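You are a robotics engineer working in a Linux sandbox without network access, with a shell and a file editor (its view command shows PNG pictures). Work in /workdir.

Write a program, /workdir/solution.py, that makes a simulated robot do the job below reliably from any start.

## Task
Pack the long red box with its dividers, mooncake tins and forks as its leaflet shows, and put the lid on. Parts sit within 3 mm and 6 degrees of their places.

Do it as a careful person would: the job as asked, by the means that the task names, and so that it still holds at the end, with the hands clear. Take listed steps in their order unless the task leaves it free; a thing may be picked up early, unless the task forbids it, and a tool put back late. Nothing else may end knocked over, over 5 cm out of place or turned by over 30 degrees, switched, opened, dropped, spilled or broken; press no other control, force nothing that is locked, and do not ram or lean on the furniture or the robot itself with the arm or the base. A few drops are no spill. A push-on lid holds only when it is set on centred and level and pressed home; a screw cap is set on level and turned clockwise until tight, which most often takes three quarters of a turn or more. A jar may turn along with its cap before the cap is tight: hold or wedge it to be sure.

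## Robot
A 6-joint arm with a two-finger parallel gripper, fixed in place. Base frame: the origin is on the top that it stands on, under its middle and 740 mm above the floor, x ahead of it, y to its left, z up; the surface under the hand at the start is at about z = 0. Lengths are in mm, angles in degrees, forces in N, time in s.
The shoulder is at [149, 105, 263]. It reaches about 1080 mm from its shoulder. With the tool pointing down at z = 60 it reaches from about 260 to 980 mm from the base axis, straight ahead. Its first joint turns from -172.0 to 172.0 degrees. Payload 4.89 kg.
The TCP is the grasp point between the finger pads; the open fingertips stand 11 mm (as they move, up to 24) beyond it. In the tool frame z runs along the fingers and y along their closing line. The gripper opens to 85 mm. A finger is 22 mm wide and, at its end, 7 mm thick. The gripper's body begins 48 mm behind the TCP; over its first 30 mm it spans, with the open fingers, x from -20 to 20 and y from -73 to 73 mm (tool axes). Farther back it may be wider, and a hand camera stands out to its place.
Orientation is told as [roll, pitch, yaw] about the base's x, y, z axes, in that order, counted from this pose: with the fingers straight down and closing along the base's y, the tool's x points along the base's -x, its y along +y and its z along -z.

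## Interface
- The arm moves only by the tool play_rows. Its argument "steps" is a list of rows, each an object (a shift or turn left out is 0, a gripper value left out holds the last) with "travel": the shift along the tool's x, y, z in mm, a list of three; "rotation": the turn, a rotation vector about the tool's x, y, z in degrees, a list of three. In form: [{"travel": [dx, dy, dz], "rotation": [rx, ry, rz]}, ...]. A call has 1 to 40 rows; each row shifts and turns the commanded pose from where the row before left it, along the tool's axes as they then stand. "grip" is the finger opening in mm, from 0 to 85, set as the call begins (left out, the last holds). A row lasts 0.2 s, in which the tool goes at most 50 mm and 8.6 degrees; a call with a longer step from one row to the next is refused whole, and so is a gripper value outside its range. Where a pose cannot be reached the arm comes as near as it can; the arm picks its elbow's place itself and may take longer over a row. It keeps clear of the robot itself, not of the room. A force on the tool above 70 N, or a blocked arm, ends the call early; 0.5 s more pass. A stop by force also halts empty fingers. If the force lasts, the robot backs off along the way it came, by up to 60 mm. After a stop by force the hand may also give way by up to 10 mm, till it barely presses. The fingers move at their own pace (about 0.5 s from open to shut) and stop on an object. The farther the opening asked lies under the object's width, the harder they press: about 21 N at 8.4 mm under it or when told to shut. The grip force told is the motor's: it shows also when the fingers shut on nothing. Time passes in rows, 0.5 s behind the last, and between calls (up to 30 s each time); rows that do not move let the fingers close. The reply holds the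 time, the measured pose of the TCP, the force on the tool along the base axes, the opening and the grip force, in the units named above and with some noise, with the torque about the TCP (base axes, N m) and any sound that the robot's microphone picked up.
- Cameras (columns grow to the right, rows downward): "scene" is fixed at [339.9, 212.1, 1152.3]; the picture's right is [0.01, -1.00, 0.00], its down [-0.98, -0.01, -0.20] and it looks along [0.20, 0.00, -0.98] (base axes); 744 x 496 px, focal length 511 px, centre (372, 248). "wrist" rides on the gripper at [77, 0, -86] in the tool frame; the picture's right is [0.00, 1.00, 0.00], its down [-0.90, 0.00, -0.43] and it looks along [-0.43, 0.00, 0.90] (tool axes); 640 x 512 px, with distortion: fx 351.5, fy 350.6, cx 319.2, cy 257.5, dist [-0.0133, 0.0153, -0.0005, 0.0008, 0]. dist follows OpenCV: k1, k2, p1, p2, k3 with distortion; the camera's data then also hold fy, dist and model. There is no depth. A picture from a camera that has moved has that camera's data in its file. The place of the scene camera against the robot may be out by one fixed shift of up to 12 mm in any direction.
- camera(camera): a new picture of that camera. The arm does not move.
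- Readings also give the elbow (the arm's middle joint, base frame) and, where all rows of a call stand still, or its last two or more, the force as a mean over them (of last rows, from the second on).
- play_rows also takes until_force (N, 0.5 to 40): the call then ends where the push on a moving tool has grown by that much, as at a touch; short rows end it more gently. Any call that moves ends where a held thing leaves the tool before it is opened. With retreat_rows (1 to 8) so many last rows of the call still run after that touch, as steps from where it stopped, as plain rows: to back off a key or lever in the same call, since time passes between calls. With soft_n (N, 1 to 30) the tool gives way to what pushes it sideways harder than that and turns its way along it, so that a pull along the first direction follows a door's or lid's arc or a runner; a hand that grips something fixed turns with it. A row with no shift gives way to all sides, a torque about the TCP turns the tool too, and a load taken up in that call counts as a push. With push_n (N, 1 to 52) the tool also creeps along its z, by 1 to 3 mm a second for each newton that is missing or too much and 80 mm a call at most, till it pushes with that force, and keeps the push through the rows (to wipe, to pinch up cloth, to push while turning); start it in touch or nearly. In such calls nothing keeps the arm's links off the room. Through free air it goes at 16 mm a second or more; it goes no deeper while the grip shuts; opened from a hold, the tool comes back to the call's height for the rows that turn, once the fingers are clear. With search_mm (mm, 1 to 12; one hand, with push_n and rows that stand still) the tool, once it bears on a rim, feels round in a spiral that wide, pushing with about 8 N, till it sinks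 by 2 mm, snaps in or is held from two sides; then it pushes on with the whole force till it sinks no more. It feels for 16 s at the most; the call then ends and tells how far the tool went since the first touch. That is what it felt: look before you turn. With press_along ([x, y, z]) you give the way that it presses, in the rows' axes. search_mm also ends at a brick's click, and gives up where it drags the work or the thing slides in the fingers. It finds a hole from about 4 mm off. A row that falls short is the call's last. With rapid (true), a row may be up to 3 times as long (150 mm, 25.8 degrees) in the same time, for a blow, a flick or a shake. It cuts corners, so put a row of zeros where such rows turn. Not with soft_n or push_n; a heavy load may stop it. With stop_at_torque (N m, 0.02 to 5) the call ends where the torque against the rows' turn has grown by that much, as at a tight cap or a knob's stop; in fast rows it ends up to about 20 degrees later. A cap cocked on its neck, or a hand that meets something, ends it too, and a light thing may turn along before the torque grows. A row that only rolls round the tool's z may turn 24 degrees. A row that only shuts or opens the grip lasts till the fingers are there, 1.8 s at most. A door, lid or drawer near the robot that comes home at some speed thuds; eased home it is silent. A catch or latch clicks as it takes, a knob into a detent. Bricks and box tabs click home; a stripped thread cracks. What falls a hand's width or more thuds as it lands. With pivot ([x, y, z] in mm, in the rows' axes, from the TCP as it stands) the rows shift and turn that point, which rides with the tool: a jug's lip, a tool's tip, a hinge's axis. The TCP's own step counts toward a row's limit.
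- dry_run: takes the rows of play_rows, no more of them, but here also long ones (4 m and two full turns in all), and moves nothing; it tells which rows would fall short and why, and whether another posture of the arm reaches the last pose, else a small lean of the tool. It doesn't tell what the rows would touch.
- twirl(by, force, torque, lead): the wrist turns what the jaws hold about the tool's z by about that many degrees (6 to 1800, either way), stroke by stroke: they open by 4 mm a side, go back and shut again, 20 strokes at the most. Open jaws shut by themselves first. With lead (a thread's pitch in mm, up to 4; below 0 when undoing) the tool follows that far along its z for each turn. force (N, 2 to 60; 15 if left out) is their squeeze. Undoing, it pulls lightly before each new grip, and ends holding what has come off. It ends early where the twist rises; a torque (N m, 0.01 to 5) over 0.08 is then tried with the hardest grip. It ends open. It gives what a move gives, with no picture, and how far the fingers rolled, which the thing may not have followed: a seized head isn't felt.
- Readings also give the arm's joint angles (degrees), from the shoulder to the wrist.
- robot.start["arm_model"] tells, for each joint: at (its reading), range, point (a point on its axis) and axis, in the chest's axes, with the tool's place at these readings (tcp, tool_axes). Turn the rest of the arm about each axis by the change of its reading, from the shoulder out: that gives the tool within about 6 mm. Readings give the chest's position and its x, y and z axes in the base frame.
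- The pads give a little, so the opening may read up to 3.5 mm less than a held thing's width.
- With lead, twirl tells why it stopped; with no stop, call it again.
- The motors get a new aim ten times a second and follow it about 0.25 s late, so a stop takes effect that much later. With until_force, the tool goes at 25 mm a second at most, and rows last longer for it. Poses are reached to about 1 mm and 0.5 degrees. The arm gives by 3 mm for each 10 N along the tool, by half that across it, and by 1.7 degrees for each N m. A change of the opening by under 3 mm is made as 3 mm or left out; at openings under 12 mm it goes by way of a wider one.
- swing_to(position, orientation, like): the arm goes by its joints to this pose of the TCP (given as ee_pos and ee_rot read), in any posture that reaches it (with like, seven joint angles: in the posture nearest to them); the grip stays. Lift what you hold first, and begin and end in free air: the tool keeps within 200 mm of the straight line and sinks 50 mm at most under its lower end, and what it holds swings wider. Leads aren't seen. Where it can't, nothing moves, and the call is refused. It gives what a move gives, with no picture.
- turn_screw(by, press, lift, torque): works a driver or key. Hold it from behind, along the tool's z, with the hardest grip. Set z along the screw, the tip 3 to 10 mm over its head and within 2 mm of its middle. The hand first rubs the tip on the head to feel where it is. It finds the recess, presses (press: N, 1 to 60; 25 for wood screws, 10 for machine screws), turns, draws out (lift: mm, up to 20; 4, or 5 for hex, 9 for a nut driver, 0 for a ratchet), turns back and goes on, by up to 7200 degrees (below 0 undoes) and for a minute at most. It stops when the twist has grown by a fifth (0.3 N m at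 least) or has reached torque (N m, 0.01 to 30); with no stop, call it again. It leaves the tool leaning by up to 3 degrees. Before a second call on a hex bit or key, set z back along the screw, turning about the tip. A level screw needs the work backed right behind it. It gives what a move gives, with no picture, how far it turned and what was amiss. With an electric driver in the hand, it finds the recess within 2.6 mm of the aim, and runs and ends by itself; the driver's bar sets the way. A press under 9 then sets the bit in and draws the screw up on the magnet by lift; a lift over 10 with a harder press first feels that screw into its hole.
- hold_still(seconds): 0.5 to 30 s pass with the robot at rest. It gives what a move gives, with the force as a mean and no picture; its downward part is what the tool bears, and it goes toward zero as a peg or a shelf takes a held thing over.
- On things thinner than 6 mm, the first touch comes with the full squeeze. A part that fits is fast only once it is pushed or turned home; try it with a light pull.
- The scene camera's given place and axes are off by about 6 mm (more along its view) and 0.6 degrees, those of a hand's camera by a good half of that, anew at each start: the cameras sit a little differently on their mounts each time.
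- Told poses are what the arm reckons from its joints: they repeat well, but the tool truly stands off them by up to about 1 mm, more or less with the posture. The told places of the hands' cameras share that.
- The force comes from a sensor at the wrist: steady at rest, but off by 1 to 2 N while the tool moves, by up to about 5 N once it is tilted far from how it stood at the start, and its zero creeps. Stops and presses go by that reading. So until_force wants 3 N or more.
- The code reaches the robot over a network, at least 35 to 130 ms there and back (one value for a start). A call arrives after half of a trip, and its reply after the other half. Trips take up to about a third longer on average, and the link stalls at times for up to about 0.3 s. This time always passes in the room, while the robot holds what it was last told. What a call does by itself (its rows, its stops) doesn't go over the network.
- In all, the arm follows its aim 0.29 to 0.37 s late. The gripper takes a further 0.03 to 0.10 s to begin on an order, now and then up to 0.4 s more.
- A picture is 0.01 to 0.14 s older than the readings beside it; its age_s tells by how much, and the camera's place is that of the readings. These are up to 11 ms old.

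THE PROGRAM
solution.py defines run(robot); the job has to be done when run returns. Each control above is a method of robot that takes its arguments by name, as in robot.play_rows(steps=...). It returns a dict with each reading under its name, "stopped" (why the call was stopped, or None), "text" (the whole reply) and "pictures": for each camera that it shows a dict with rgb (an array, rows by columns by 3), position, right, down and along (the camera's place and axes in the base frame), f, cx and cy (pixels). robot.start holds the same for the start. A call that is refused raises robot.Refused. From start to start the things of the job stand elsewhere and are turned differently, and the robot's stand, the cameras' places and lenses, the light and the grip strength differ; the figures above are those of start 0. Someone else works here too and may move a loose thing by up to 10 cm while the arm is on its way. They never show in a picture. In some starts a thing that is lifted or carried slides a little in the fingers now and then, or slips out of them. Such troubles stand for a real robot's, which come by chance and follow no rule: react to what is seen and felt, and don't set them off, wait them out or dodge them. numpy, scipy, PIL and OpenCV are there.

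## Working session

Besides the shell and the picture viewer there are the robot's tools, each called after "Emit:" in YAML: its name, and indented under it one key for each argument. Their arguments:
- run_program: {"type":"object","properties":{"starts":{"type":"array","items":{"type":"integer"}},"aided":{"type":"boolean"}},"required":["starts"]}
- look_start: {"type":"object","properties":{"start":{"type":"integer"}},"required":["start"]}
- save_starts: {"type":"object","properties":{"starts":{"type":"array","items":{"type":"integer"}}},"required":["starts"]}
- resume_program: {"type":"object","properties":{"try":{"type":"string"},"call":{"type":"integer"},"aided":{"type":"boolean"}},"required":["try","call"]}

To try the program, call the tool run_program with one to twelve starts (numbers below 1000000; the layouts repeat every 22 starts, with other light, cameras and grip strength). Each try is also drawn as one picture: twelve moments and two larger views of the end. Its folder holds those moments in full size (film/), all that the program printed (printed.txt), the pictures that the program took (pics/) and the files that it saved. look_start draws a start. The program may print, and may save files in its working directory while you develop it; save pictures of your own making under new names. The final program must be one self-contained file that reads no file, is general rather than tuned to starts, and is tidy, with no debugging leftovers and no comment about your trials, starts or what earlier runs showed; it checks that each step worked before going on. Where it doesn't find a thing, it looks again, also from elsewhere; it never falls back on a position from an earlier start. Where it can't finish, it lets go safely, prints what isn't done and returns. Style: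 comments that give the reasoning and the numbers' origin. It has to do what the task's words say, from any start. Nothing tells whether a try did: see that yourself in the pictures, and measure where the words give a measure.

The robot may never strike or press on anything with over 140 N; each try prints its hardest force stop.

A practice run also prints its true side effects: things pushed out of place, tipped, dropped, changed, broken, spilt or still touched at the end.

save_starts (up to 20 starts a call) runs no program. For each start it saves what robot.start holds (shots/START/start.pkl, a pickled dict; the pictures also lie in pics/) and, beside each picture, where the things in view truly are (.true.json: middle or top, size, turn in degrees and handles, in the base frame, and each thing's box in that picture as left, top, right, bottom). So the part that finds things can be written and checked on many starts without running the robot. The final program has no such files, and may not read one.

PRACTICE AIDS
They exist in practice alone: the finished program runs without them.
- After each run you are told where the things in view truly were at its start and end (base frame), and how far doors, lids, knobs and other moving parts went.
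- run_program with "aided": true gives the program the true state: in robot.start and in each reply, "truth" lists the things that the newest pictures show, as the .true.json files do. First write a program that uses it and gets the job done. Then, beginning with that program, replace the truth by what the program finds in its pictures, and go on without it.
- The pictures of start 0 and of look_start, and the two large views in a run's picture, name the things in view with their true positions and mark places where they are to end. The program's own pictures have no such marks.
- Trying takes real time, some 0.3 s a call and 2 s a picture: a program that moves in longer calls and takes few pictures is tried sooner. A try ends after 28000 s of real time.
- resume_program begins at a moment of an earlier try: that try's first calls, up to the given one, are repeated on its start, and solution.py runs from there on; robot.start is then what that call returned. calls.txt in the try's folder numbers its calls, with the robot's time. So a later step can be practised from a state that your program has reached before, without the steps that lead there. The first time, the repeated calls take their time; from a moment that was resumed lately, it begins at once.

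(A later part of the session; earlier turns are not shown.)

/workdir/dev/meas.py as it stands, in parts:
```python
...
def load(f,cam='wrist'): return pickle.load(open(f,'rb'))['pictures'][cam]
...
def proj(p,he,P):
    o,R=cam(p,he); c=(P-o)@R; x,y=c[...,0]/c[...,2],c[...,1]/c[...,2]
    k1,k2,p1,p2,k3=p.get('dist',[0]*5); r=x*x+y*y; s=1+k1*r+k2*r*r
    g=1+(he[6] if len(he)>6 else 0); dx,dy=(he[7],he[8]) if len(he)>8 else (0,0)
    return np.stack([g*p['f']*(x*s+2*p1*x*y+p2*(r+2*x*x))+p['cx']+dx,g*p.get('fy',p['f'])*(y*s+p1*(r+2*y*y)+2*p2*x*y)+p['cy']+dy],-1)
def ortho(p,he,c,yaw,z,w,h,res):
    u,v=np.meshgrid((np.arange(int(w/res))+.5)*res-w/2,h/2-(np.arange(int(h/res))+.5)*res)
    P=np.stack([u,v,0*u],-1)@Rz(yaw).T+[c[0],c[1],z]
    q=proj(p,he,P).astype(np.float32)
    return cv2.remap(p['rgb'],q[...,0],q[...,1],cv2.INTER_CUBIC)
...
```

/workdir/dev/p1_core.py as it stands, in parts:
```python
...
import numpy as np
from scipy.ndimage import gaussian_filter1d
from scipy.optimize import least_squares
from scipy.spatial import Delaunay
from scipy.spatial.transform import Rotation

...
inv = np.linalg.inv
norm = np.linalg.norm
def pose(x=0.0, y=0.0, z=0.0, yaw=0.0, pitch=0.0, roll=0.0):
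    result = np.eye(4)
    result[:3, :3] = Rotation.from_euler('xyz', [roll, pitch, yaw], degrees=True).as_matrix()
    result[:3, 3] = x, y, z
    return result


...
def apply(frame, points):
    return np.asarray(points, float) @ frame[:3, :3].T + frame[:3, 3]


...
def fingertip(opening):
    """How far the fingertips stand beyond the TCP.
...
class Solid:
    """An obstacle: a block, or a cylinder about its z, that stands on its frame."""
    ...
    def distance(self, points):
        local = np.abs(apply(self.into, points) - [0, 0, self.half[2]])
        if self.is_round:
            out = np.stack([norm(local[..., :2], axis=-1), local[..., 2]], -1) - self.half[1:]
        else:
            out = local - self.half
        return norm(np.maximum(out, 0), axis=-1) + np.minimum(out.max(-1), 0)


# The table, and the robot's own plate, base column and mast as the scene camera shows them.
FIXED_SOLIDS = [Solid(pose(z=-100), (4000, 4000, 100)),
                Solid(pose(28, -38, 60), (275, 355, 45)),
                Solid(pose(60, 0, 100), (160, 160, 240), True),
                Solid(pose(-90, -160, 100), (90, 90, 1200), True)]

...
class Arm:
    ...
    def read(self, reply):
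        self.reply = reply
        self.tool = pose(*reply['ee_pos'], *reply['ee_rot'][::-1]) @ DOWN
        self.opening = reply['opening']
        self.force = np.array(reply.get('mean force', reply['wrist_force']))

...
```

View /tmp/m.png

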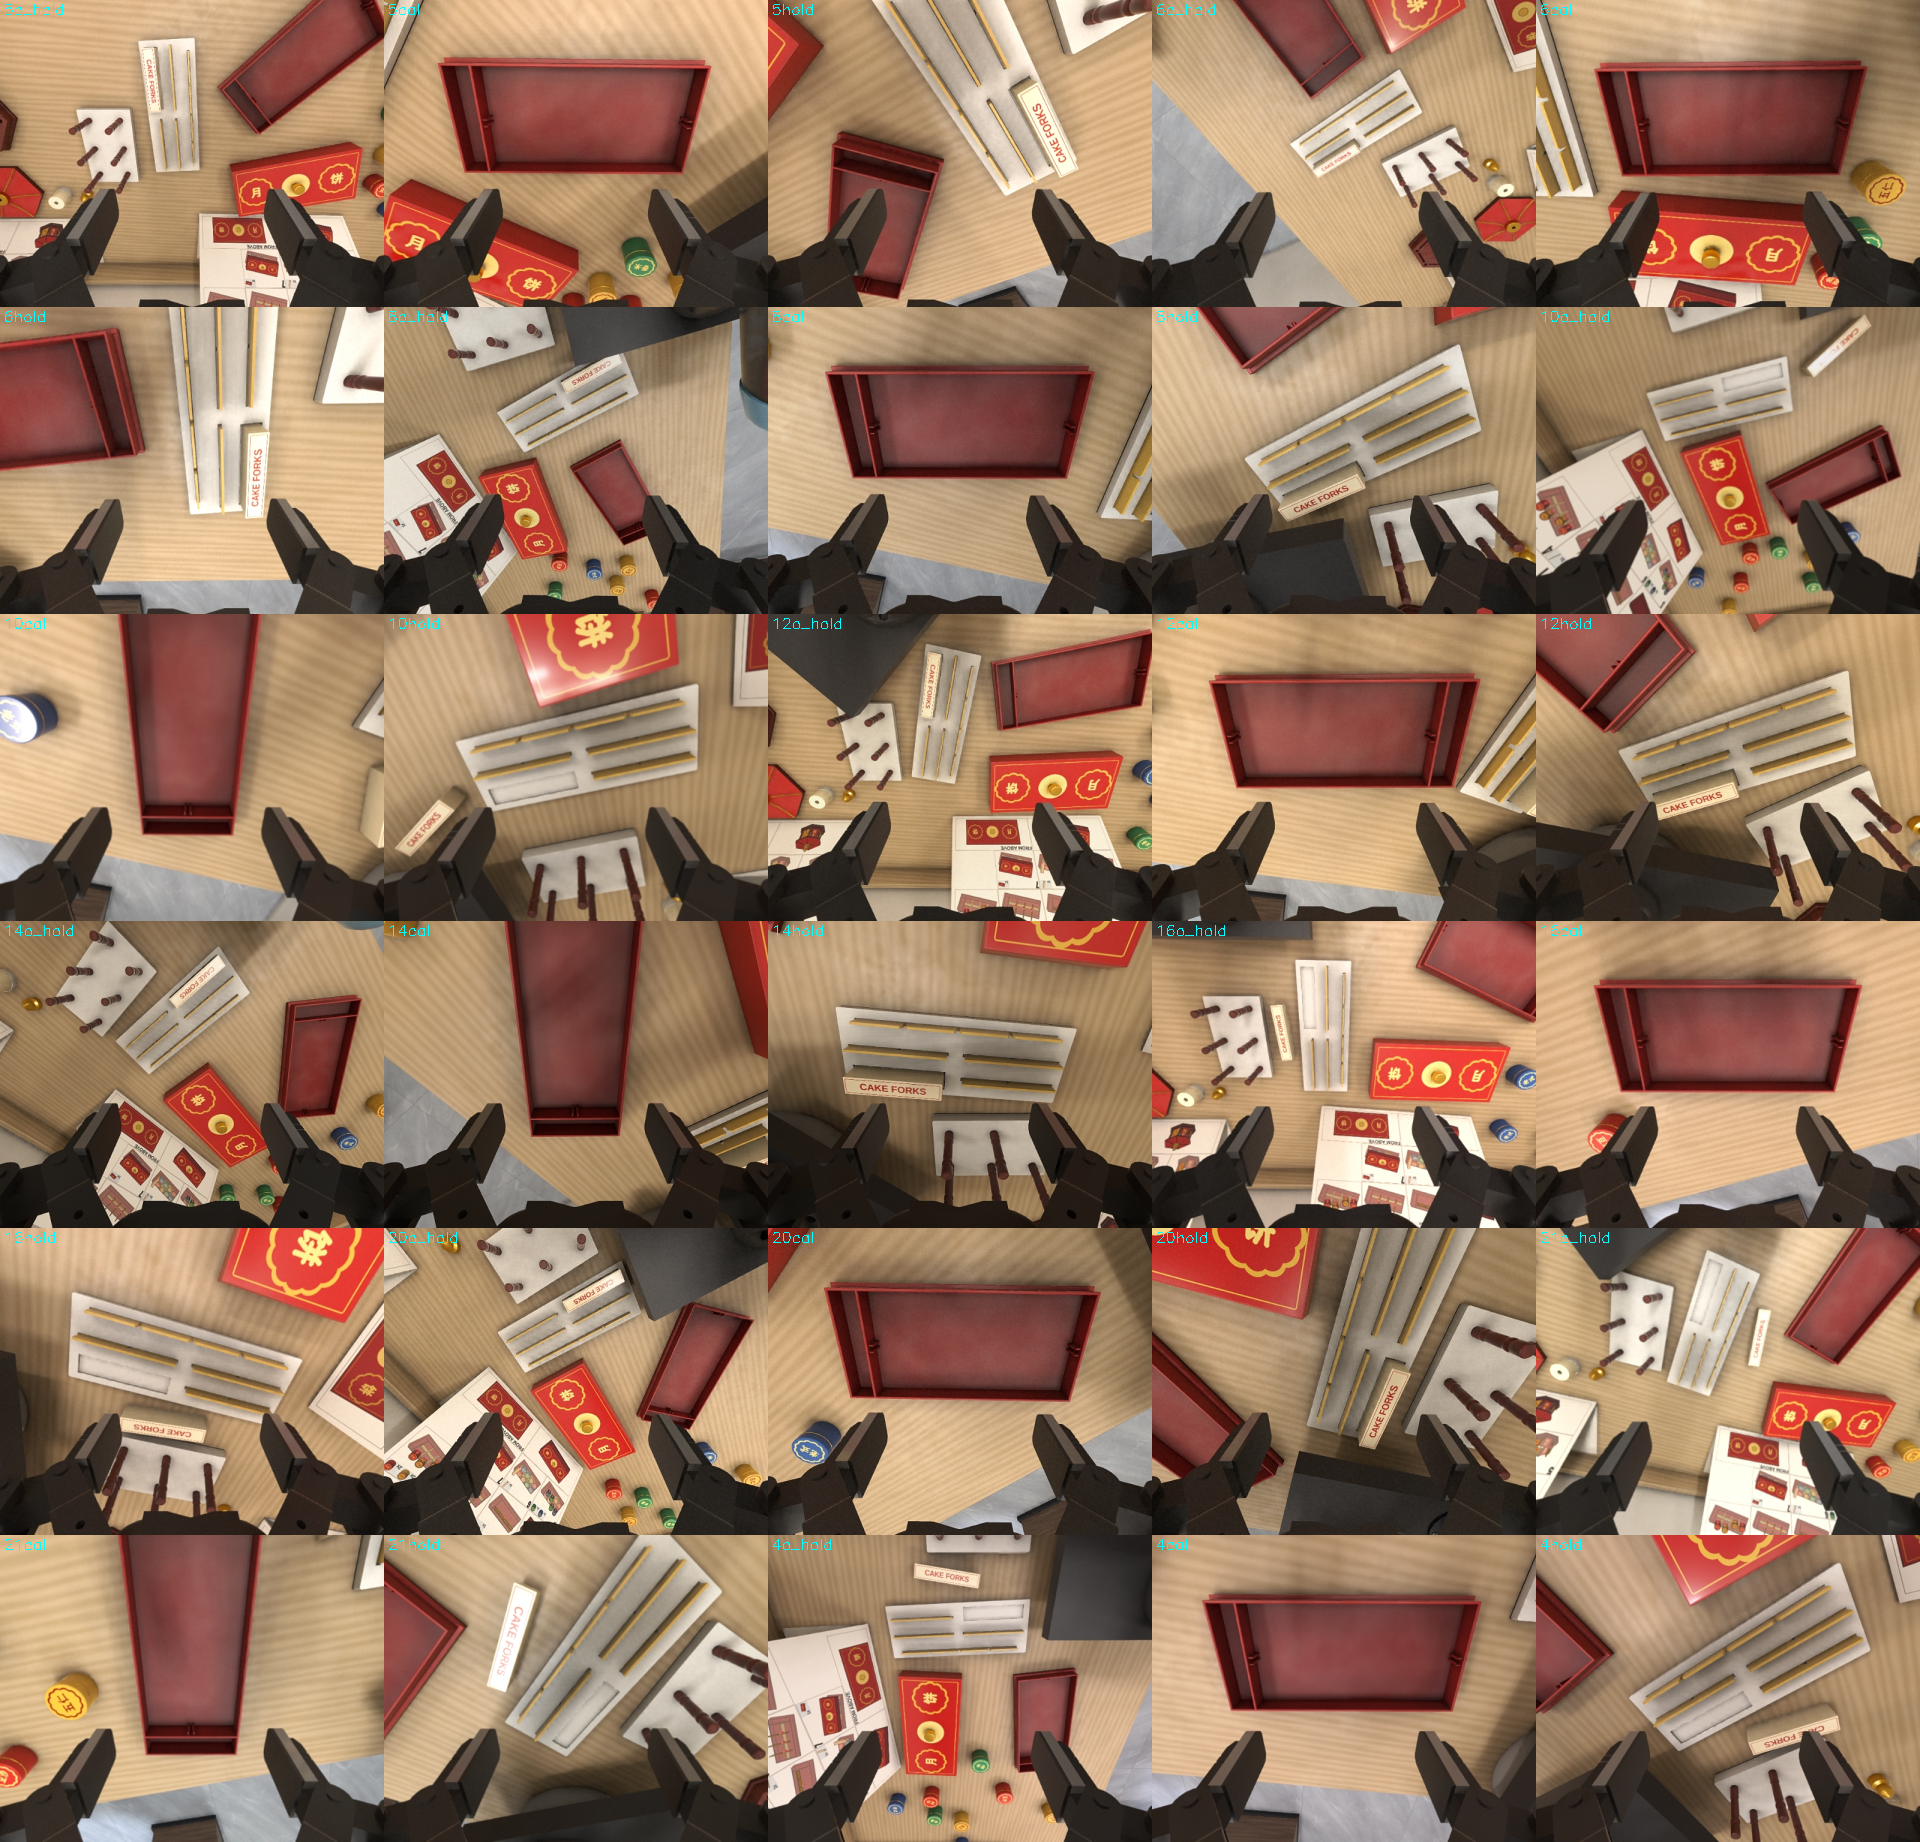

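```bash
cd /workdir; cat > dev/d3.py <<'E'
import sys; sys.path.insert(0,'dev')
from meas import *
import glob
he=np.array([1.99,1.12,4.89,.194,.077,-.207])
ims=[]
for f in sorted(glob.glob('runs/005_start0/tin*.pkl')):
    d=pickle.load(open(f,'rb')); p=d['pictures']['wrist']
    col=f.split('tin')[-1][:-5]
    ts=[t for t in d['truth'] if t['name'].startswith(col)]
    t=min(ts,key=lambda t:np.linalg.norm(proj(p,he,np.array(t['centre'],float))-[320,200]))
    print(f,t['centre'],t['yaw'],p['position'])
    ims.append(ortho(p,he,t['centre'],t['yaw'],42,60,60,.2))
while len(ims)%4: ims.append(ims[0]*0)
top=np.vstack([np.hstack(ims[k:k+4]) for k in range(0,len(ims),4)])
d=pickle.load(open('runs/005_start0/cart0.pkl','rb')); t=[t for t in d['truth'] if t['name']=='fork carton'][0]
c=ortho(d['pictures']['wrist'],he,t['centre'],t['yaw']+90,38,150,40,.125)
d=pickle.load(open('runs/005_start0/lid0.pkl','rb')); t=[t for t in d['truth'] if t['name']=='long red lid'][0]
l=ortho(d['pictures']['wrist'],he,t['centre'],t['yaw'],40,360,180,.3)
cv2.imwrite('/tmp/m.png',np.vstack([top,c[:,:1200],l[:,:1200]])[...,::-1])
E
python dev/d3.py
```

```text
runs/005_start0/tinblue0.pkl [804.0, 170.0, 21.0] 85.0 [757.1 170.5 187.8]
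runs/005_start0/tingold0.pkl [555.0, 477.0, 21.0] 153.0 [507.1 477.4 187.4]
runs/005_start0/tingold1.pkl [742.0, 489.0, 21.0] -62.0 [694.5 488.9 187.8]
runs/005_start0/tingreen1.pkl [822.0, 285.0, 21.0] 153.0 [775.5 285.2 188. ]
runs/005_start0/tinred0.pkl [719.0, 235.0, 21.0] 99.0 [672.3 235.3 187.7]
runs/005_start0/tinred1.pkl [758.0, 329.0, 21.0] 136.0 [710.3 329.4 187.4]
```

View /tmp/m.png

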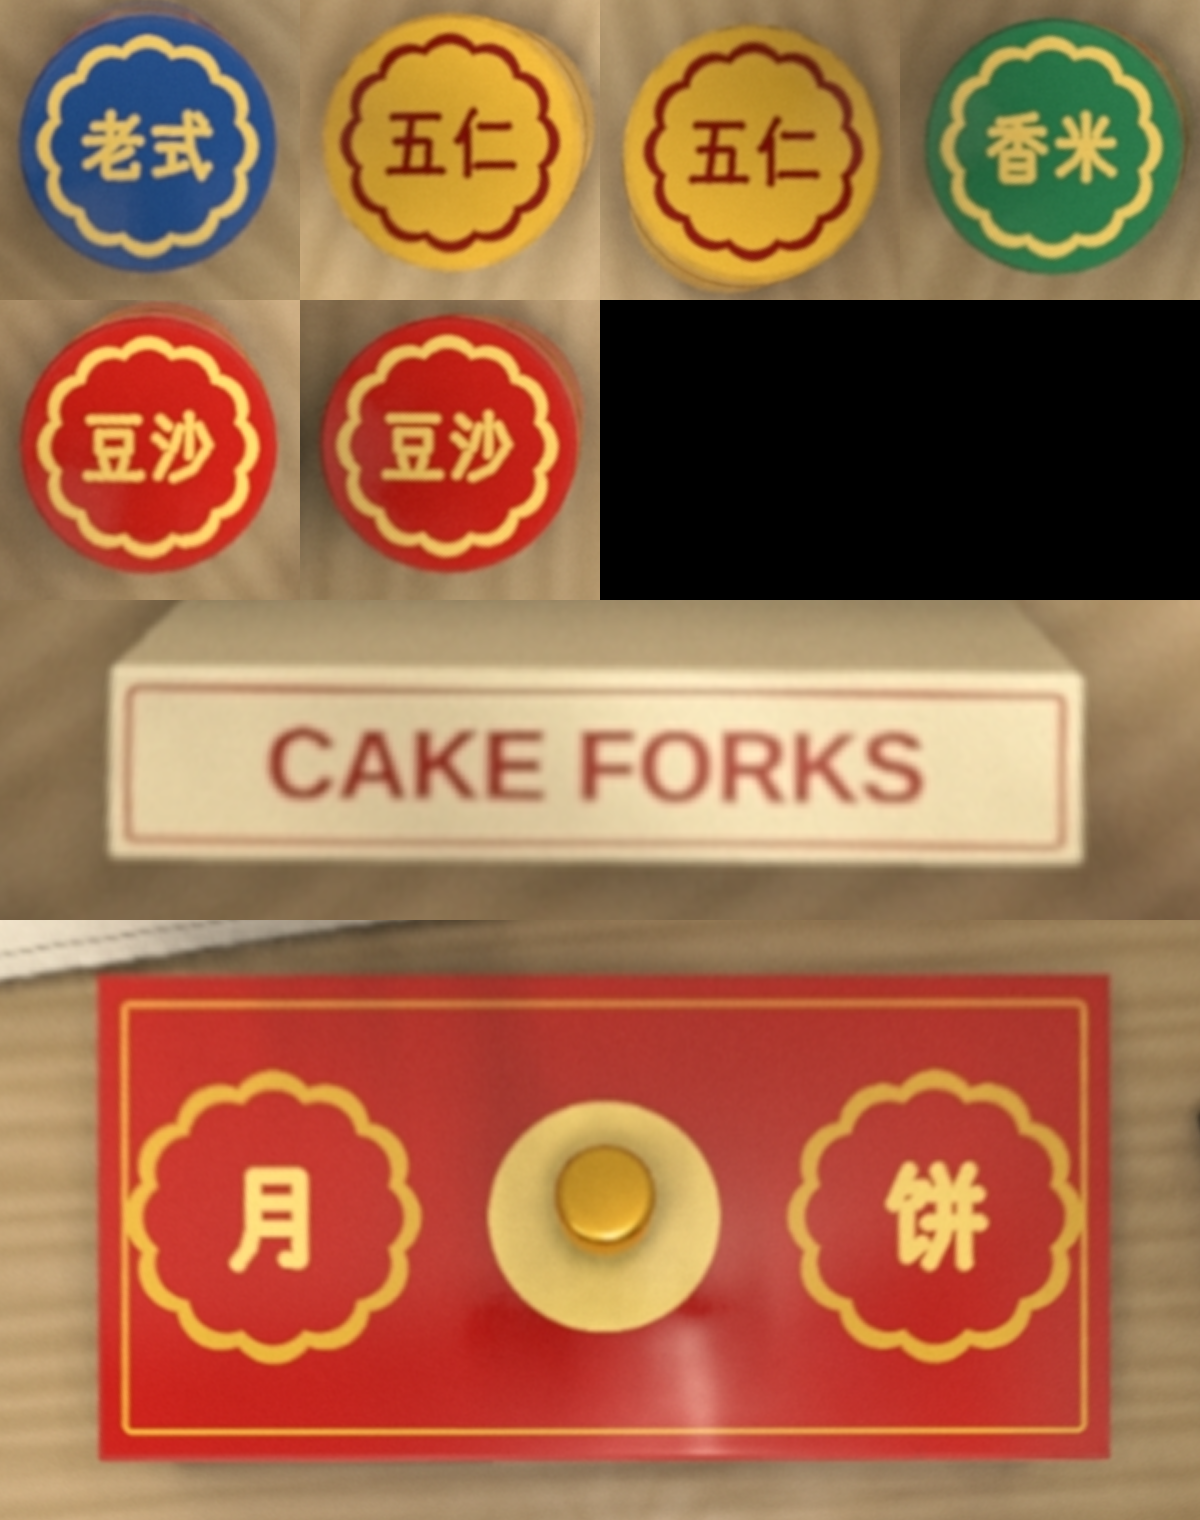

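```bash
cd /workdir; cat > dev/p2_vision.py <<'E'


# --------------------------------------------------------------------------
# Pictures
# --------------------------------------------------------------------------

# The table's wood, which is the background of every thing.
WOOD = np.float32([190, 158, 115])


def twist(step):
    """The pose for a small shift (mm) and turn (rotation vector, degrees)."""
    result = pose(*step[:3])
    result[:3, :3] = Rotation.from_rotvec(step[3:], degrees=True).as_matrix()
    return result


def blur(image, sigma):
    return cv2.GaussianBlur(image, (0, 0), sigma)


def hues(rgb):
    """Shares of red and blue, which shadows hardly change, and a little of the brightness."""
    total = rgb.sum(-1) + 30
    return np.stack([(rgb[..., 0] + 10) / total, 2 * (rgb[..., 2] + 10) / total,
                     0.12 * np.log(total)], -1)


def is_blocked(eye, points, low, high):
    """Which lines of sight through the points cross a block, and which do so before the point."""
    with np.errstate(divide='ignore', invalid='ignore'):
        a, b = (low - eye) / (points - eye), (high - eye) / (points - eye)
    enter, leave = np.minimum(a, b).max(-1), np.maximum(a, b).min(-1)
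    return enter < leave, (enter < leave) & (enter < 1) & (leave > 0)


class View:
    """A picture without lens distortion.  Its fourth channel is 1 where the room is seen."""

    def __init__(self, picture, mount=np.eye(4)):
        self.told = pose(*picture['position'])
        axes = np.column_stack([picture['right'], picture['down'], picture['along']])
        self.told[:3, :3] = Rotation.from_matrix(axes).as_matrix()
        self.camera = self.told @ mount
        self.focal = picture['f']
        self.lens = np.array([[self.focal, 0, picture['cx']],
                              [0, picture.get('fy', self.focal), picture['cy']], [0, 0, 1]])
        rgb = picture['rgb'].astype(np.float32)
        maps = cv2.initUndistortRectifyMap(self.lens, np.array(picture.get('dist', [0.0] * 5)), None,
                                           self.lens, rgb.shape[1::-1], cv2.CV_32FC1)
        self.image = cv2.remap(np.dstack([rgb, np.ones_like(rgb[..., 0])]), *maps, cv2.INTER_CUBIC)
        np.clip(self.image, 0, 255, out=self.image)

    @property
    def eye(self):
        return self.camera[:3, 3]

    def pixels(self, points):
        local = apply(inv(self.camera), points) @ self.lens.T
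        return (local[..., :2] / np.maximum(local[..., 2:], 1)).astype(np.float32)

    def pixel_size(self, points):
        return norm(points - self.eye, axis=-1) / self.focal

    def hide(self, points, margin=3):
        """Masks what a convex thing covers."""
        mask = np.zeros(self.image.shape[:2], np.uint8)
        hull = cv2.convexHull(np.round(self.pixels(points)).astype(np.int32))
        cv2.fillConvexPoly(mask, hull, 1)
        cv2.polylines(mask, [hull], True, 1, 2 * margin)
        self.image[..., 3] *= 1 - mask

    def hide_hand(self, tool, opening):
        """Masks the fingers and the palm; their outlines are traced in wrist pictures."""
        half, tip = opening / 2, fingertip(opening)
        pad = [(11, half, tip), (11, half + 7, tip), (11, half, tip - 38), (11, half + 14, tip - 22),
               (11, half + 20, tip - 42)]
        links = [(19, half + 2, tip - 42), (19, half + 34, tip - 42), (19, 5, -66), (19, 75, -80)]
        for side in (-1, 1):
            for outline in (pad, links):
                self.hide(apply(tool, [(x * face, y * side, z)
                                       for x, y, z in outline for face in (-1, 1)]))
        self.hide(apply(tool, list(itertools.product((-30, 32), (-40, 40), (-64, -80)))))

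    def at(self, points):
        """Colours at a table of points, and whether they are seen."""
        values = cv2.remap(self.image, self.pixels(points), None, cv2.INTER_LINEAR)
        return values[..., :3], values[..., 3] > 0.95

    def plan(self, frame, count, step):
        """The frame's xy plane as seen from above: (2 * count + 1) samples each way."""
        finer = int(np.clip(np.ceil(step / self.pixel_size(frame[:3, 3])), 1, 4))
        size = 2 * np.array(count) + 1
        first = -np.array(count) * step - step * (1 - 1 / finer) / 2
        grid = [[step / finer, 0, first[0]], [0, step / finer, first[1]], [0, 0, 1]]
        warp = self.lens @ (inv(self.camera) @ frame)[:3, [0, 1, 3]] @ grid
        values = cv2.warpPerspective(self.image, warp, tuple(size * finer),
                                     flags=cv2.INTER_LINEAR | cv2.WARP_INVERSE_MAP)
        values = cv2.resize(values, tuple(size), interpolation=cv2.INTER_AREA)
        return values[..., :3], values[..., 3] > 0.95


# --------------------------------------------------------------------------
# What the things look like.  All sizes are measured in rectified close-ups.
# --------------------------------------------------------------------------

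def strokes(text, x=0.0):
    """Polylines from 'x,y x,y ...; x,y ...', moved along x."""
    return [np.array([pair.split(',') for pair in part.split()], float) + [x, 0]
            for part in text.split(';')]


def scallops(radius, x=0.0):
    """The mooncake outline of twelve arcs; radius is that of their tips."""
    angle = np.radians(np.arange(0, 360.1, 2.5))
    length = radius * (0.9 + 0.1 * np.abs(np.cos(6 * angle)))
    return np.column_stack([x + length * np.cos(angle), length * np.sin(angle)])


def rectangle(x, y):
    return np.array([(x, y), (-x, y), (-x, -y), (x, -y), (x, y)], float)


class Kind:
    """A kind of thing: its size, and its look from above for the coarse search."""

    is_round = False
    turns = (0, 180)        # yaws that the coarse search can't tell apart

    def __init__(self, name, size, colour, level, step):
        """level is the height of the plane that is searched, at step mm a sample."""
        self.name, self.size, self.colour = name, np.array(size, float), np.float32(colour)
        self.level, self.step = level, step

    def __str__(self):
        return self.name

    def grid(self, step, margin):
        """Sample counts and places in the thing's xy plane, out to a margin round it."""
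        count = np.ceil((self.size[:2] / 2 + margin) / step).astype(int)
        x, y = np.meshgrid(*[np.arange(-n, n + 1) * step for n in count])
        return count, np.dstack([x, y])

    def covers(self, places, margin=0.0):
        if self.is_round:
            return norm(places[..., :2], axis=-1) < self.size[0] / 2 + margin
        return (np.abs(places[..., :2]) < self.size[:2] / 2 + margin).all(-1)

    def paint(self, places, step):
        return self.colour

    def portrait(self):
        """The thing on wood, as the coarse search expects it."""
        count, _ = self.grid(self.step, 12)
        fine = self.step / 5
        x, y = np.meshgrid(*[np.arange(-5 * n - 2, 5 * n + 3) * fine for n in count])
        places = np.dstack([x, y])
        rgb = np.where(self.covers(places)[..., None], self.paint(places, fine), WOOD)
        return cv2.resize(np.float32(rgb), tuple(2 * count + 1), interpolation=cv2.INTER_AREA)

    def corners(self):
        if self.is_round:
            angle = np.radians(np.arange(0, 360, 30))
            outline = np.column_stack([np.cos(angle), np.sin(angle)]) * self.size[:2] / 2
        else:
            outline = rectangle(*self.size[:2] / 2)[:4]
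        return np.array([(x, y, z) for x, y in outline for z in (0, self.size[2])])

    def solid(self, frame):
        return Solid(frame, self.size, self.is_round)


class Printed(Kind):
    """A thing that is measured by the print on its top."""

    GOOD = 0.6              # correlation with the print; other things stay under 0.45

    def __init__(self, name, size, colour, level, step, ink, lines, detail, bare=0):
        """lines holds (width, polylines); detail is the sampling step for the print;
        bare is the radius of a middle part that is left out."""
        super().__init__(name, size, colour, level, step)
        self.ink, self.lines, self.detail = np.float32(ink), lines, detail
        self.count, places = self.grid(detail, 0)
        self.print = self.inked(places, detail)
        self.face = self.covers(places, -1.2) & (norm(places, axis=-1) >= bare)
        self.points = np.dstack([places, np.full(self.face.shape, self.size[2])])

    def inked(self, places, step):
        """How much ink each place bears; drawn four times as fine, for true line widths."""
        canvas = np.zeros(np.array(places.shape[:2]) * 4, np.uint8)
        for width, polylines in self.lines:
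            curves = [np.round(((curve - places[0, 0]) / step * 4 + 1.5) * 16).astype(np.int32)
                      for curve in polylines]
            cv2.polylines(canvas, curves, False, 1, max(1, round(width / step * 4) - 1), shift=4)
        return cv2.resize(np.float32(canvas), places.shape[1::-1], interpolation=cv2.INTER_AREA)

    def paint(self, places, step):
        return self.colour + self.inked(places, step)[..., None] * (self.ink - self.colour)

    def evidence(self, view, frame, reach, screens=()):
        """Compares the picture with the print, both blurred to match the reach (pixels)."""
        top = frame @ pose(z=self.size[2])
        rgb, seen = view.plan(top, self.count, self.detail)
        seen &= self.face
        if seen.sum() < 0.15 * self.face.sum():
            return NO_EVIDENCE
        pixel = view.pixel_size(top[:3, 3])
        sigma = max(0.4 * reach * pixel / self.detail, 0.7)
        mask = np.float32(seen)

        def mean(image, width):
            return blur(image * mask, width) / np.maximum(blur(mask, width), 1e-3)

        def relief(image, floor):
            """Local contrast only, so that glare and shadow drop out."""
            band = mean(image, sigma) - mean(image, sigma + 5)
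            return band / np.sqrt(mean(band ** 2, sigma + 10) + floor ** 2)

        contrast = self.ink - self.colour
        found = relief(rgb @ contrast / (contrast @ contrast), 0.02)
        wanted = relief(blur(self.print, pixel / self.detail), 0.03)
        slope = np.dstack(np.gradient((found + wanted) / 2, self.detail)[::-1])[seen]
        points, found, wanted = self.points[seen], found[seen], wanted[seen]
        # A point that rises moves across the plan view, away from the camera.
        ray = points - apply(inv(frame), view.eye)
        normals = np.column_stack([slope, -(slope * ray[:, :2]).sum(1) / ray[:, 2]])
        quality = found @ wanted / (norm(found) * norm(wanted) + 1e-6)
        # Neighbouring samples tell the same, so they share their weight.
        return points, normals / sigma, (wanted - found) / sigma, quality


class Tin(Printed):
    is_round = True
    turns = np.arange(0, 360, 7.5)

    def __init__(self, name, colour, ink, lettering):
        super().__init__(f'{name} tin', (51, 51, 42), colour, 24, 3, ink,
                         [(2.1, [scallops(21.1)]), (1.6, strokes(lettering))], 0.5)


class Plain(Kind):
    """A thing that is measured by the outline of its blocks."""

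    GOOD = 0.55             # share of the outline that is found within a pixel

    def __init__(self, name, size, colour, level, step, channel, blocks=None):
        """channel weighs red, green and blue so that the thing outshines what is round it;
        blocks holds (half length, half width, foot, top)."""
        super().__init__(name, size, colour, level, step)
        self.channel = np.float32(channel)
        self.blocks = [(np.array([-x, -y, foot]), np.array([x, y, top])) for x, y, foot, top
                       in blocks or [(*self.size[:2] / 2, 0, self.size[2])]]
        edges = []
        for number, (low, high) in enumerate(self.blocks):
            for axis, first, second in itertools.product(range(3), (-1, 1), (-1, 1)):
                along, a, b = np.roll(np.eye(3), -axis, 0) * [[1], [first], [second]]
                half = (high - low) / 2
                # Each sample is averaged along its edge and stays off the corners.
                span = min(1.5, half[axis] / 5)
                last = half[axis] - 3 * span
                for s in np.linspace(-last, last, max(5, int(last / 2))):
                    edges.append([(low + high) / 2 + half * (a + b) + s * along,
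                                  along * span, a, b, [number] * 3])
        self.points, self.along, self.side_a, self.side_b, owner = np.array(edges).transpose(1, 0, 2)
        self.owner = owner[:, 0]

    def evidence(self, view, frame, reach, screens=()):
        """Looks for the outline within the reach (pixels); screens are solids that may hide it."""
        eye = apply(inv(frame), view.eye)
        ray = self.points - eye
        keep = (ray * self.side_a).sum(1) * (ray * self.side_b).sum(1) < 0
        for number, (low, high) in enumerate(self.blocks):
            keep &= (self.owner == number) | ~is_blocked(eye, self.points, low - 0.7, high + 0.7)[0]
        for solid in screens:
            keep &= ~solid.hides(view.eye, apply(frame, self.points))
        if not keep.any():
            return NO_EVIDENCE
        points, along, ray = self.points[keep], self.along[keep], ray[keep]
        normals = np.cross(along, ray)
        outward = np.sign((normals * (self.side_a + self.side_b)[keep]).sum(1))
        normals *= (outward / norm(normals, axis=1))[:, None]
        pixel = (norm(ray, axis=1) / view.focal)[:, None]
        offsets = np.arange(-reach - 2.5, reach + 2.6, 0.25)
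        across = points[:, None] + (normals * pixel)[:, None] * offsets[:, None]
        samples = [view.at(apply(frame, across + k * along[:, None])) for k in (-1, -0.5, 0, 0.5, 1)]
        profile = np.mean([rgb @ self.channel for rgb, _ in samples], 0)
        seen = np.all([visible for _, visible in samples], 0)
        fall = -4 * gaussian_filter1d(profile, 3, order=1)
        fall[~minimum_filter1d(seen, 21) | (np.abs(offsets) > reach)] = 0
        # Of two edges the nearer counts for more.
        peak = (fall * (1 - 0.5 * (offsets / reach) ** 2)).argmax(1)
        rows = np.arange(len(peak))
        for _ in range(3):
            peak = np.clip(peak, 1, len(offsets) - 2)
            peak += np.argmax([fall[rows, peak + k] for k in (-1, 0, 1)], 0) - 1
        peak = np.clip(peak, 1, len(offsets) - 2)
        a, b, c = (fall[rows, peak + k] for k in (-1, 0, 1))
        offset = offsets[peak] + np.clip((a - c) / (a - 2 * b + c - 1e-6) / 8, -0.25, 0.25)
        # Wood grain and noise make slopes of up to 4 grey levels a pixel.
        good = (b > 5) & (a > 0) & (c > 0)
        quality = (good & (np.abs(offset) < 1)).sum() / max(seen[:, len(offsets) // 2].sum(), 20)
        return points[good], (normals / pixel)[good], offset[good], quality


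# Points on a thing, a direction for each, how far it has to move that way, and the match's quality.
NO_EVIDENCE = np.zeros((0, 3)), np.zeros((0, 3)), np.zeros(0), 0.0

PALE_GOLD = (245, 215, 115)
RED = Tin('red', (200, 35, 30), PALE_GOLD,
          '-11.9,5.4 -1.9,5.4; -10.3,2.6 -3.5,2.6 -3.5,-1.2 -10.3,-1.2 -10.3,2.6; -9.1,-2.2 -8.3,-5.2;'
          '-4.5,-2.2 -5.7,-5.2; -12.5,-6 -1.5,-6; 1.9,5.4 3.7,4; 1.3,1.6 3.1,0.2; 1.5,-6 3.9,-2.2;'
          '8.3,6 8.3,-1.4; 6.1,3.6 4.9,-0.4; 10.5,3.8 12.3,0.2; 11.9,-0.4 9.3,-4.2 4.9,-6.6')
GOLD = Tin('gold', (215, 160, 50), (130, 30, 15),
           '-11.4,5.5 -2,5.5; -7.2,5.5 -8.8,-5.9; -10.8,0.3 -3.6,0.3 -3.6,-5.9; -12.2,-5.9 -1,-5.9;'
           '4.8,6.3 1.4,0.7; 3.2,2.9 3.2,-6.5; 6.6,3.1 11.8,3.1; 5.6,-4.3 12.8,-4.3')
GREEN = Tin('green', (45, 120, 70), PALE_GOLD,
            '-2.1,6.1 -10.3,4.9; -12.1,3.1 -1.5,3.1; -6.9,5.3 -6.9,-0.7; -12.3,-0.9 -6.9,3.1 -1.3,-0.9;'
            '-9.7,-1.5 -3.9,-1.5 -3.9,-6.7 -9.7,-6.7 -9.7,-1.5; -9.7,-4.1 -3.9,-4.1; 6.9,6.3 6.9,-6.5;'
            '1.5,0.3 12.5,0.3; 3.1,4.7 4.9,2.3; 10.9,4.7 8.9,2.3; 1.7,-5.1 6.9,0 12.3,-5.1')
BLUE = Tin('blue', (40, 75, 140), PALE_GOLD,
           '-11.3,4 -3.9,4; -7.3,6.4 -7.3,1.6; -12.5,1.4 -1.5,1.4; -2.7,5.8 -6.9,1 -12.5,-2.8;'
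           '-8.3,-0.6 -8.3,-5.8 -2.3,-6 -2.1,-4.4; -3.5,-1.2 -8.3,-3.2; 1.3,3.4 12.3,3.4;'
           '1.9,-0.4 7.1,-0.4; 4.5,-0.4 4.5,-4.6; 1.3,-5.4 7.5,-3.8; 10.3,6 11.9,4.6;'
           '7.9,6.2 8.7,-0.6 10.5,-4.6 12.1,-6.2 12.5,-4')
TINS = RED, GOLD, GREEN, BLUE

CARTON = Printed('fork carton', (122, 24, 38), (235, 220, 185), 38, 2.5, (170, 60, 50), [
    (0.8, [rectangle(58.4, 9.5)]),
    (1.6, strokes(
        '-32.8,2.3 -34.5,3.8 -38,3.8 -40,1.5 -40,-1.5 -38,-3.8 -34.5,-3.8 -32.8,-2.3;'
        '-31,-3.7 -27.7,3.7 -24.4,-3.7; -30,-1.4 -25.4,-1.4;'
        '-21.2,3.7 -21.2,-3.7; -16.2,3.7 -21,-1; -19,0.5 -15.7,-3.7;'
        '-7.1,3.6 -12.4,3.6 -12.4,-3.6 -6.9,-3.6; -12.4,0 -7.5,0;'
        '4.3,3.6 -0.8,3.6 -0.8,-3.7; -0.8,-0.3 4.1,-0.3;'
        '8.6,3.7 11.6,3.7 13.6,1.5 13.6,-1.5 11.6,-3.7 8.6,-3.7 6.6,-1.5 6.6,1.5 8.6,3.7;'
        '16.6,-3.7 16.6,3.6 21,3.6 22.2,1.5 21,-0.4 16.6,-0.4; 20.2,-0.4 22.3,-3.7;'
        '25.4,3.7 25.4,-3.7; 30.4,3.7 25.6,-1; 27.6,0.5 30.9,-3.7;'
        '39.8,2.4 38.5,3.8 35.5,3.8 34.4,2 35.5,0.6 39,-0.4 40.2,-2 39,-3.8 35.5,-3.8 34,-2.4'))], 0.5)

LID = Printed('lid', (302, 145, 40), (200, 40, 35), 36, 5, PALE_GOLD, [
    (1.6, [rectangle(143.4, 64.5)]),
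    (4.8, [scallops(41.6, -99.2), scallops(41.6, 99.2)]),
    (69.4, strokes('0,0 0,0')),
    (3.8, strokes('-10.8,-14.4 -6.6,-6.9 -6.3,12.9 8.1,12.9 8.1,-12.9 4.8,-13.8; -6.3,4.5 8.1,4.5;'
                  '-6.3,-3.9 8.1,-3.9', -99.2)
     + strokes('-7.5,14.7 -12.6,4.2; -9.6,8.7 -3,8.7 -5.1,4.5; -8.4,3.6 -8.4,-12 -3,-7.8;'
               '0.6,14.1 2.7,9; 10.5,14.1 8.1,9; -1.5,6.3 13.2,6.3; -2.7,-1.8 14.1,-1.8;'
               '2.7,6.3 2.4,-6.9 -0.9,-14.4; 9.3,6.3 9.3,-14.1', 99.2))], 1.0, bare=28)

BOX = Plain('box', (302, 145, 34), (115, 45, 45), 22, 5, (0, -1, 0),
            [(151, 72.3, 0, 12), (146.1, 67.1, 12, 34)])
HOLDER = Plain('divider holder', (300, 112, 13), (195, 185, 168), 13, 4, (-0.6, 0, 1))
LONG = Plain('long divider', (254, 3, 26), (200, 155, 60), 18, 2, (0, 1, -1))
SHORT = Plain('short divider', (128, 3, 26), (200, 155, 60), 18, 2, (0, 1, -1))


# --------------------------------------------------------------------------
# Finding and measuring
# --------------------------------------------------------------------------

def spot(kind, view, centre, radius, most):
    """The likeliest places of a kind within a radius, as (likeness, frame), the best first."""
    portrait = hues(kind.portrait())
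    corner = np.array(portrait.shape[1::-1]) // 2
    count = int(radius / kind.step + norm(corner))
    rgb, seen = view.plan(pose(*centre[:2], kind.level), (count, count), kind.step)
    plan = hues(np.where(seen[..., None], rgb, WOOD))
    # From one yaw to the next, the thing's ends move by three samples.
    yaws = [0] if kind.is_round else np.arange(0, 180, np.degrees(3 / corner[0]))
    hits = []
    for yaw in yaws:
        turned = cv2.warpAffine(plan, cv2.getRotationMatrix2D((count, count), yaw, 1),
                                plan.shape[:2], borderMode=cv2.BORDER_REPLICATE)
        # Likeness is 1 for the same pattern at the same contrast, so faint patterns don't count.
        product = cv2.matchTemplate(turned, portrait, cv2.TM_CCOEFF)
        shape = portrait.shape[1::-1]
        spread = (cv2.blur(turned ** 2, shape) - cv2.blur(turned, shape) ** 2).sum(2)
        spread = spread[corner[1]:-corner[1], corner[0]:-corner[0]] + portrait.var((0, 1)).sum()
        likeness = 2 * product / (spread * shape[0] * shape[1])
        for _ in range(most):
            _, best, _, where = cv2.minMaxLoc(likeness)
            cv2.circle(likeness, where, int(corner[1]), -1, -1)
            x, y = (where + corner - count) * kind.step
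            if np.hypot(x, y) < radius:
                hits.append((best, pose(*centre[:2], 0, yaw) @ pose(x, y)))
    kept = []
    for hit in sorted(hits, key=lambda hit: -hit[0]):
        if not any(kind.covers(apply(inv(other), hit[1][:3, 3]), 10) for _, other in kept):
            kept.append(hit)
    return kept[:most]


def levers(points, normals):
    """How far each point moves along its normal for a shift (mm) and turn (degrees)."""
    return np.hstack([normals, np.radians(np.cross(points, normals))])


def solve(rows, offsets, spread, drift, reach):
    """Least squares that lets outliers go, held near the first guess by its spread.

    Returns the step and its covariance.  Inliers lie within 0.4 pixels.
    """
    stiffness = np.diag((0.4 / np.array(spread, float)) ** 2)
    weights = np.ones(len(offsets))
    for width in np.geomspace(reach, max(0.5, reach / 8), 5):
        system = rows.T @ (rows * weights[:, None]) + stiffness
        step = np.linalg.solve(system, rows.T @ (weights * offsets) - stiffness @ drift)
        weights = 1 / (1 + ((offsets - rows @ step) / width) ** 2) ** 2
    return step, 0.4 ** 2 * inv(system)


# Spreads of x, y, z, roll, pitch and yaw round a first guess.
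STANDING = 20, 20, 1e-3, 1e-3, 1e-3, 10     # it stands on a known level
RESTING = 10, 10, 5, 5, 5, 10               # it may also have caught on something


def fit(kind, views, frame, spread=STANDING, reaches=(12, 8, 5, 3, 2, 2), screens=(), pivot=None):
    """Moves the frame till the thing matches the views.

    Returns it with the quality of the match, and with the standard deviations
    that are left.  The spread is about the pivot, or about the thing's middle.
    """
    pivot = kind.size * [0, 0, 0.5] if pivot is None else np.array(pivot)
    drift = np.zeros(6)
    for reach in reaches:
        points, normals, offsets, quality = zip(*[kind.evidence(view, frame, reach, screens)
                                                  for view in views])
        step, covariance = solve(levers(np.vstack(points) - pivot, np.vstack(normals)),
                                 np.concatenate(offsets), spread, drift, reach)
        frame = frame @ pose(*pivot) @ twist(step) @ pose(*-pivot)
        drift += step
    return frame, np.mean(quality), np.sqrt(np.diag(covariance))


def measure(kind, view, frame):
    """The frame of a thing that stands within about 10 mm of the guess, and its quality.

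    For a printed thing the guess needs no more than the coarse search tells of its yaw.
    """
    if isinstance(kind, Plain):
        return fit(kind, [view], frame)[:2]
    pixel = view.pixel_size(frame[:3, 3])
    frame = fit(kind, [view], frame, reaches=np.array([10, 10, 7, 5]) / pixel)[0]
    frame = max((frame @ pose(yaw=turn) for turn in kind.turns),
                key=lambda turned: kind.evidence(view, turned, max(2 / pixel, 1))[3])
    return fit(kind, [view], frame, reaches=np.maximum(np.array([4, 2.5, 1.5, 1, 1]) / pixel, 1))[:2]
E
python - <<'E'
import re
s=open('/workdir/dev/p1_core.py').read()
s=s.replace("from scipy.ndimage import gaussian_filter1d\nfrom scipy.optimize import least_squares\nfrom scipy.spatial import Delaunay\n","from scipy.ndimage import gaussian_filter1d, minimum_filter1d\nfrom scipy.spatial import Delaunay, cKDTree\n")
s=s.replace("""        return norm(np.maximum(out, 0), axis=-1) + np.minimum(out.max(-1), 0)
""","""        return norm(np.maximum(out, 0), axis=-1) + np.minimum(out.max(-1), 0)

    def hides(self, eye, points):
        \"\"\"Which points lie behind the solid's block, or within a millimetre of that.\"\"\"
        middle = np.array([0, 0, self.half[2]])
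        return is_blocked(apply(self.into, eye) - middle, apply(self.into, points) - middle,
                          -self.half - 1, self.half + 1)[1]
""")
open('/workdir/dev/p1_core.py','w').write(s)
E
cat > dev/lib.py <<'E'
import pickle,json,time,glob,sys
exec(open('/workdir/dev/p1_core.py').read()+open('/workdir/dev/p2_vision.py').read())
np.set_printoptions(precision=2,suppress=True,linewidth=160)
KN={'long red box':BOX,'long gold divider':LONG,'short gold divider':SHORT,'fork carton':CARTON,'red mooncake tin':RED,'gold mooncake tin':GOLD,'green mooncake tin':GREEN,'blue mooncake tin':BLUE,'long red lid':LID,'divider holder':HOLDER}
def truths(tr):
    out=[]
    for t in tr:
        k=KN.get(t['name'])
        if k: out.append((k,pose(*t['centre'][:2],t['foot_top_z'][0],t['yaw']+(90 if k in(CARTON,HOLDER) else 0))))
    return out
def wview(pic,rd,mount=np.eye(4)):
    v=View(pic,mount); v.hide_hand(v.camera@inv(NOM),rd['opening']); return v
NOM=pose(77,0,-86); NOM[:3,:3]=Rotation.from_matrix(np.array([[0,1,0],[-.9019,0,-.4319],[-.4319,0,.9019]]).T).as_matrix()
STARTS=[4,5,6,8,10,12,14,16,20,21]
def data(s): return pickle.load(open(f'/workdir/runs/007_start{s}/data.pkl','rb'))
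def show(v):
    im=v.image[...,:3].copy(); im[v.image[...,3]<.95]+=[0,60,0]; return np.clip(im,0,255).astype(np.uint8)
def draw(im,v,kind,frame,col=(0,255,255),sc=1):
    c=kind.corners(); q=(v.pixels(apply(frame,c))+.5)*sc-.5
    cv2.polylines(im,[np.int32(q[1::2]*16)],True,col,1,cv2.LINE_AA,4)
    cv2.polylines(im,[np.int32(((v.pixels(apply(frame,[[0,0,kind.size[2]],[kind.size[0]/2,0,kind.size[2]]]))+.5)*sc-.5)*16)],False,col,1,cv2.LINE_AA,4)
def mont(ims,cols,sc=1,f='/tmp/m.png'):
    ims=[cv2.resize(i,None,fx=sc,fy=sc,interpolation=cv2.INTER_AREA) for i in ims]
    h=max(i.shape[0] for i in ims);w=max(i.shape[1] for i in ims)
    ims=[np.pad(i,((0,h-i.shape[0]),(0,w-i.shape[1]),(0,0))) for i in ims]
    while len(ims)%cols: ims.append(ims[0]*0)
    cv2.imwrite(f,np.vstack([np.hstack(ims[k:k+cols]) for k in range(0,len(ims),cols)])[...,::-1])
E
cat > dev/v1.py <<'E'
from lib import *
he=twist([1.99,1.12,4.89,.194,.077,-.207]); ims=[]
for g in (85,60,51,24,12,0):
    d=pickle.load(open(f'../runs/005_start0/g{g}.pkl','rb')); p=d['pictures']['wrist']
    v=View(p,he); v.hide_hand(v.told@inv(NOM),g); v.image[...,:3]=255*(v.image[...,:3]/255)**.6; ims.append(show(v))
mont(ims,3)
for s in range(24):
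    st=pickle.load(open(f'../shots/{s}/start.pkl','rb')); v=View(st['pictures']['scene'])
    T=truths(json.load(open(f'../shots/{s}/pics/000_scene.true.json'))) if 0 else None
    print(s,[k for k in st['pictures']['scene'] if k not in('rgb',)][6:],v.eye,round(v.focal),end='; ')
print(open('../shots/0/pics/000_scene.true.json').read()[:400])
E
cd dev; python v1.py
```

```text
0 ['cy', 'age_s'] [ 339.9  212.1 1152.3] 511; 1 ['cy', 'age_s'] [ 657.6  611.  1054.2] 572; 2 ['cy', 'age_s'] [ 451.6  409.8 1119.9] 596; 3 ['cy', 'age_s'] [ 710.2  648.6 1069.4] 555; 4 ['cy', 'age_s'] [ 595.6  -73.  1111. ] 550; 5 ['cy', 'age_s'] [  -20.8 -1173.6   516.5] 628; 6 ['cy', 'age_s'] [ 649.5 -683.3  665.6] 476; 7 ['cy', 'age_s'] [ 100.9  591.9 1130.4] 457; 8 ['cy', 'age_s'] [ 708.2  172.5 1423. ] 681; 9 ['cy', 'age_s'] [ 388.8  536.7 1022.7] 621; 10 ['cy', 'age_s'] [ 552.1  -84.5 1138. ] 477; 11 ['cy', 'age_s'] [ 661.6  -79.1 1136.6] 524; 12 ['cy', 'age_s'] [ 327.9  306.6 1104.2] 534; 13 ['cy', 'age_s'] [ 916.3   15.3 1078.6] 513; 14 ['cy', 'age_s'] [ 381.8  308.2 1097.8] 522; 15 ['cy', 'age_s'] [ 566.4  -62.9 1075.4] 546; 16 ['cy', 'age_s'] [-144.3 1102.2  792.3] 609; 17 ['cy', 'age_s'] [ 544.2  550.6 1049. ] 426; 18 ['cy', 'age_s'] [  93.   828.7 1048.6] 505; 19 ['cy', 'age_s'] [ 560.3   35.4 1100.4] 533; 20 ['cy', 'age_s'] [1052.8  289.9  787. ] 573; 21 ['cy', 'age_s'] [ 439.4  366.4 1072.7] 540; 22 ['cy', 'age_s'] [ 645.9 1096.9 1141.5] 681; 23 ['cy', 'age_s'] [ 447.2  287.3 1111.9] 356; {"time_s": 0.0, "things": [{"name": "long red box", "centre": [455.0, 213.0, 17.0], "size": [302.0, 145.0, 34.0], "yaw": -139.0, "tilt": 0, "foot_top_z": [0.0, 34.0], "box": [304, 228, 439, 370]}, {"name": "long gold divider", "centre": [324.0, -121.0, 18.0], "size": [254.0, 3.0, 26.0], "yaw": -36.0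, "tilt": 0, "foot_top_z": [5.0, 31.0], "box": [490, 309, 555, 407]}, {"name": "short gold divider",
```

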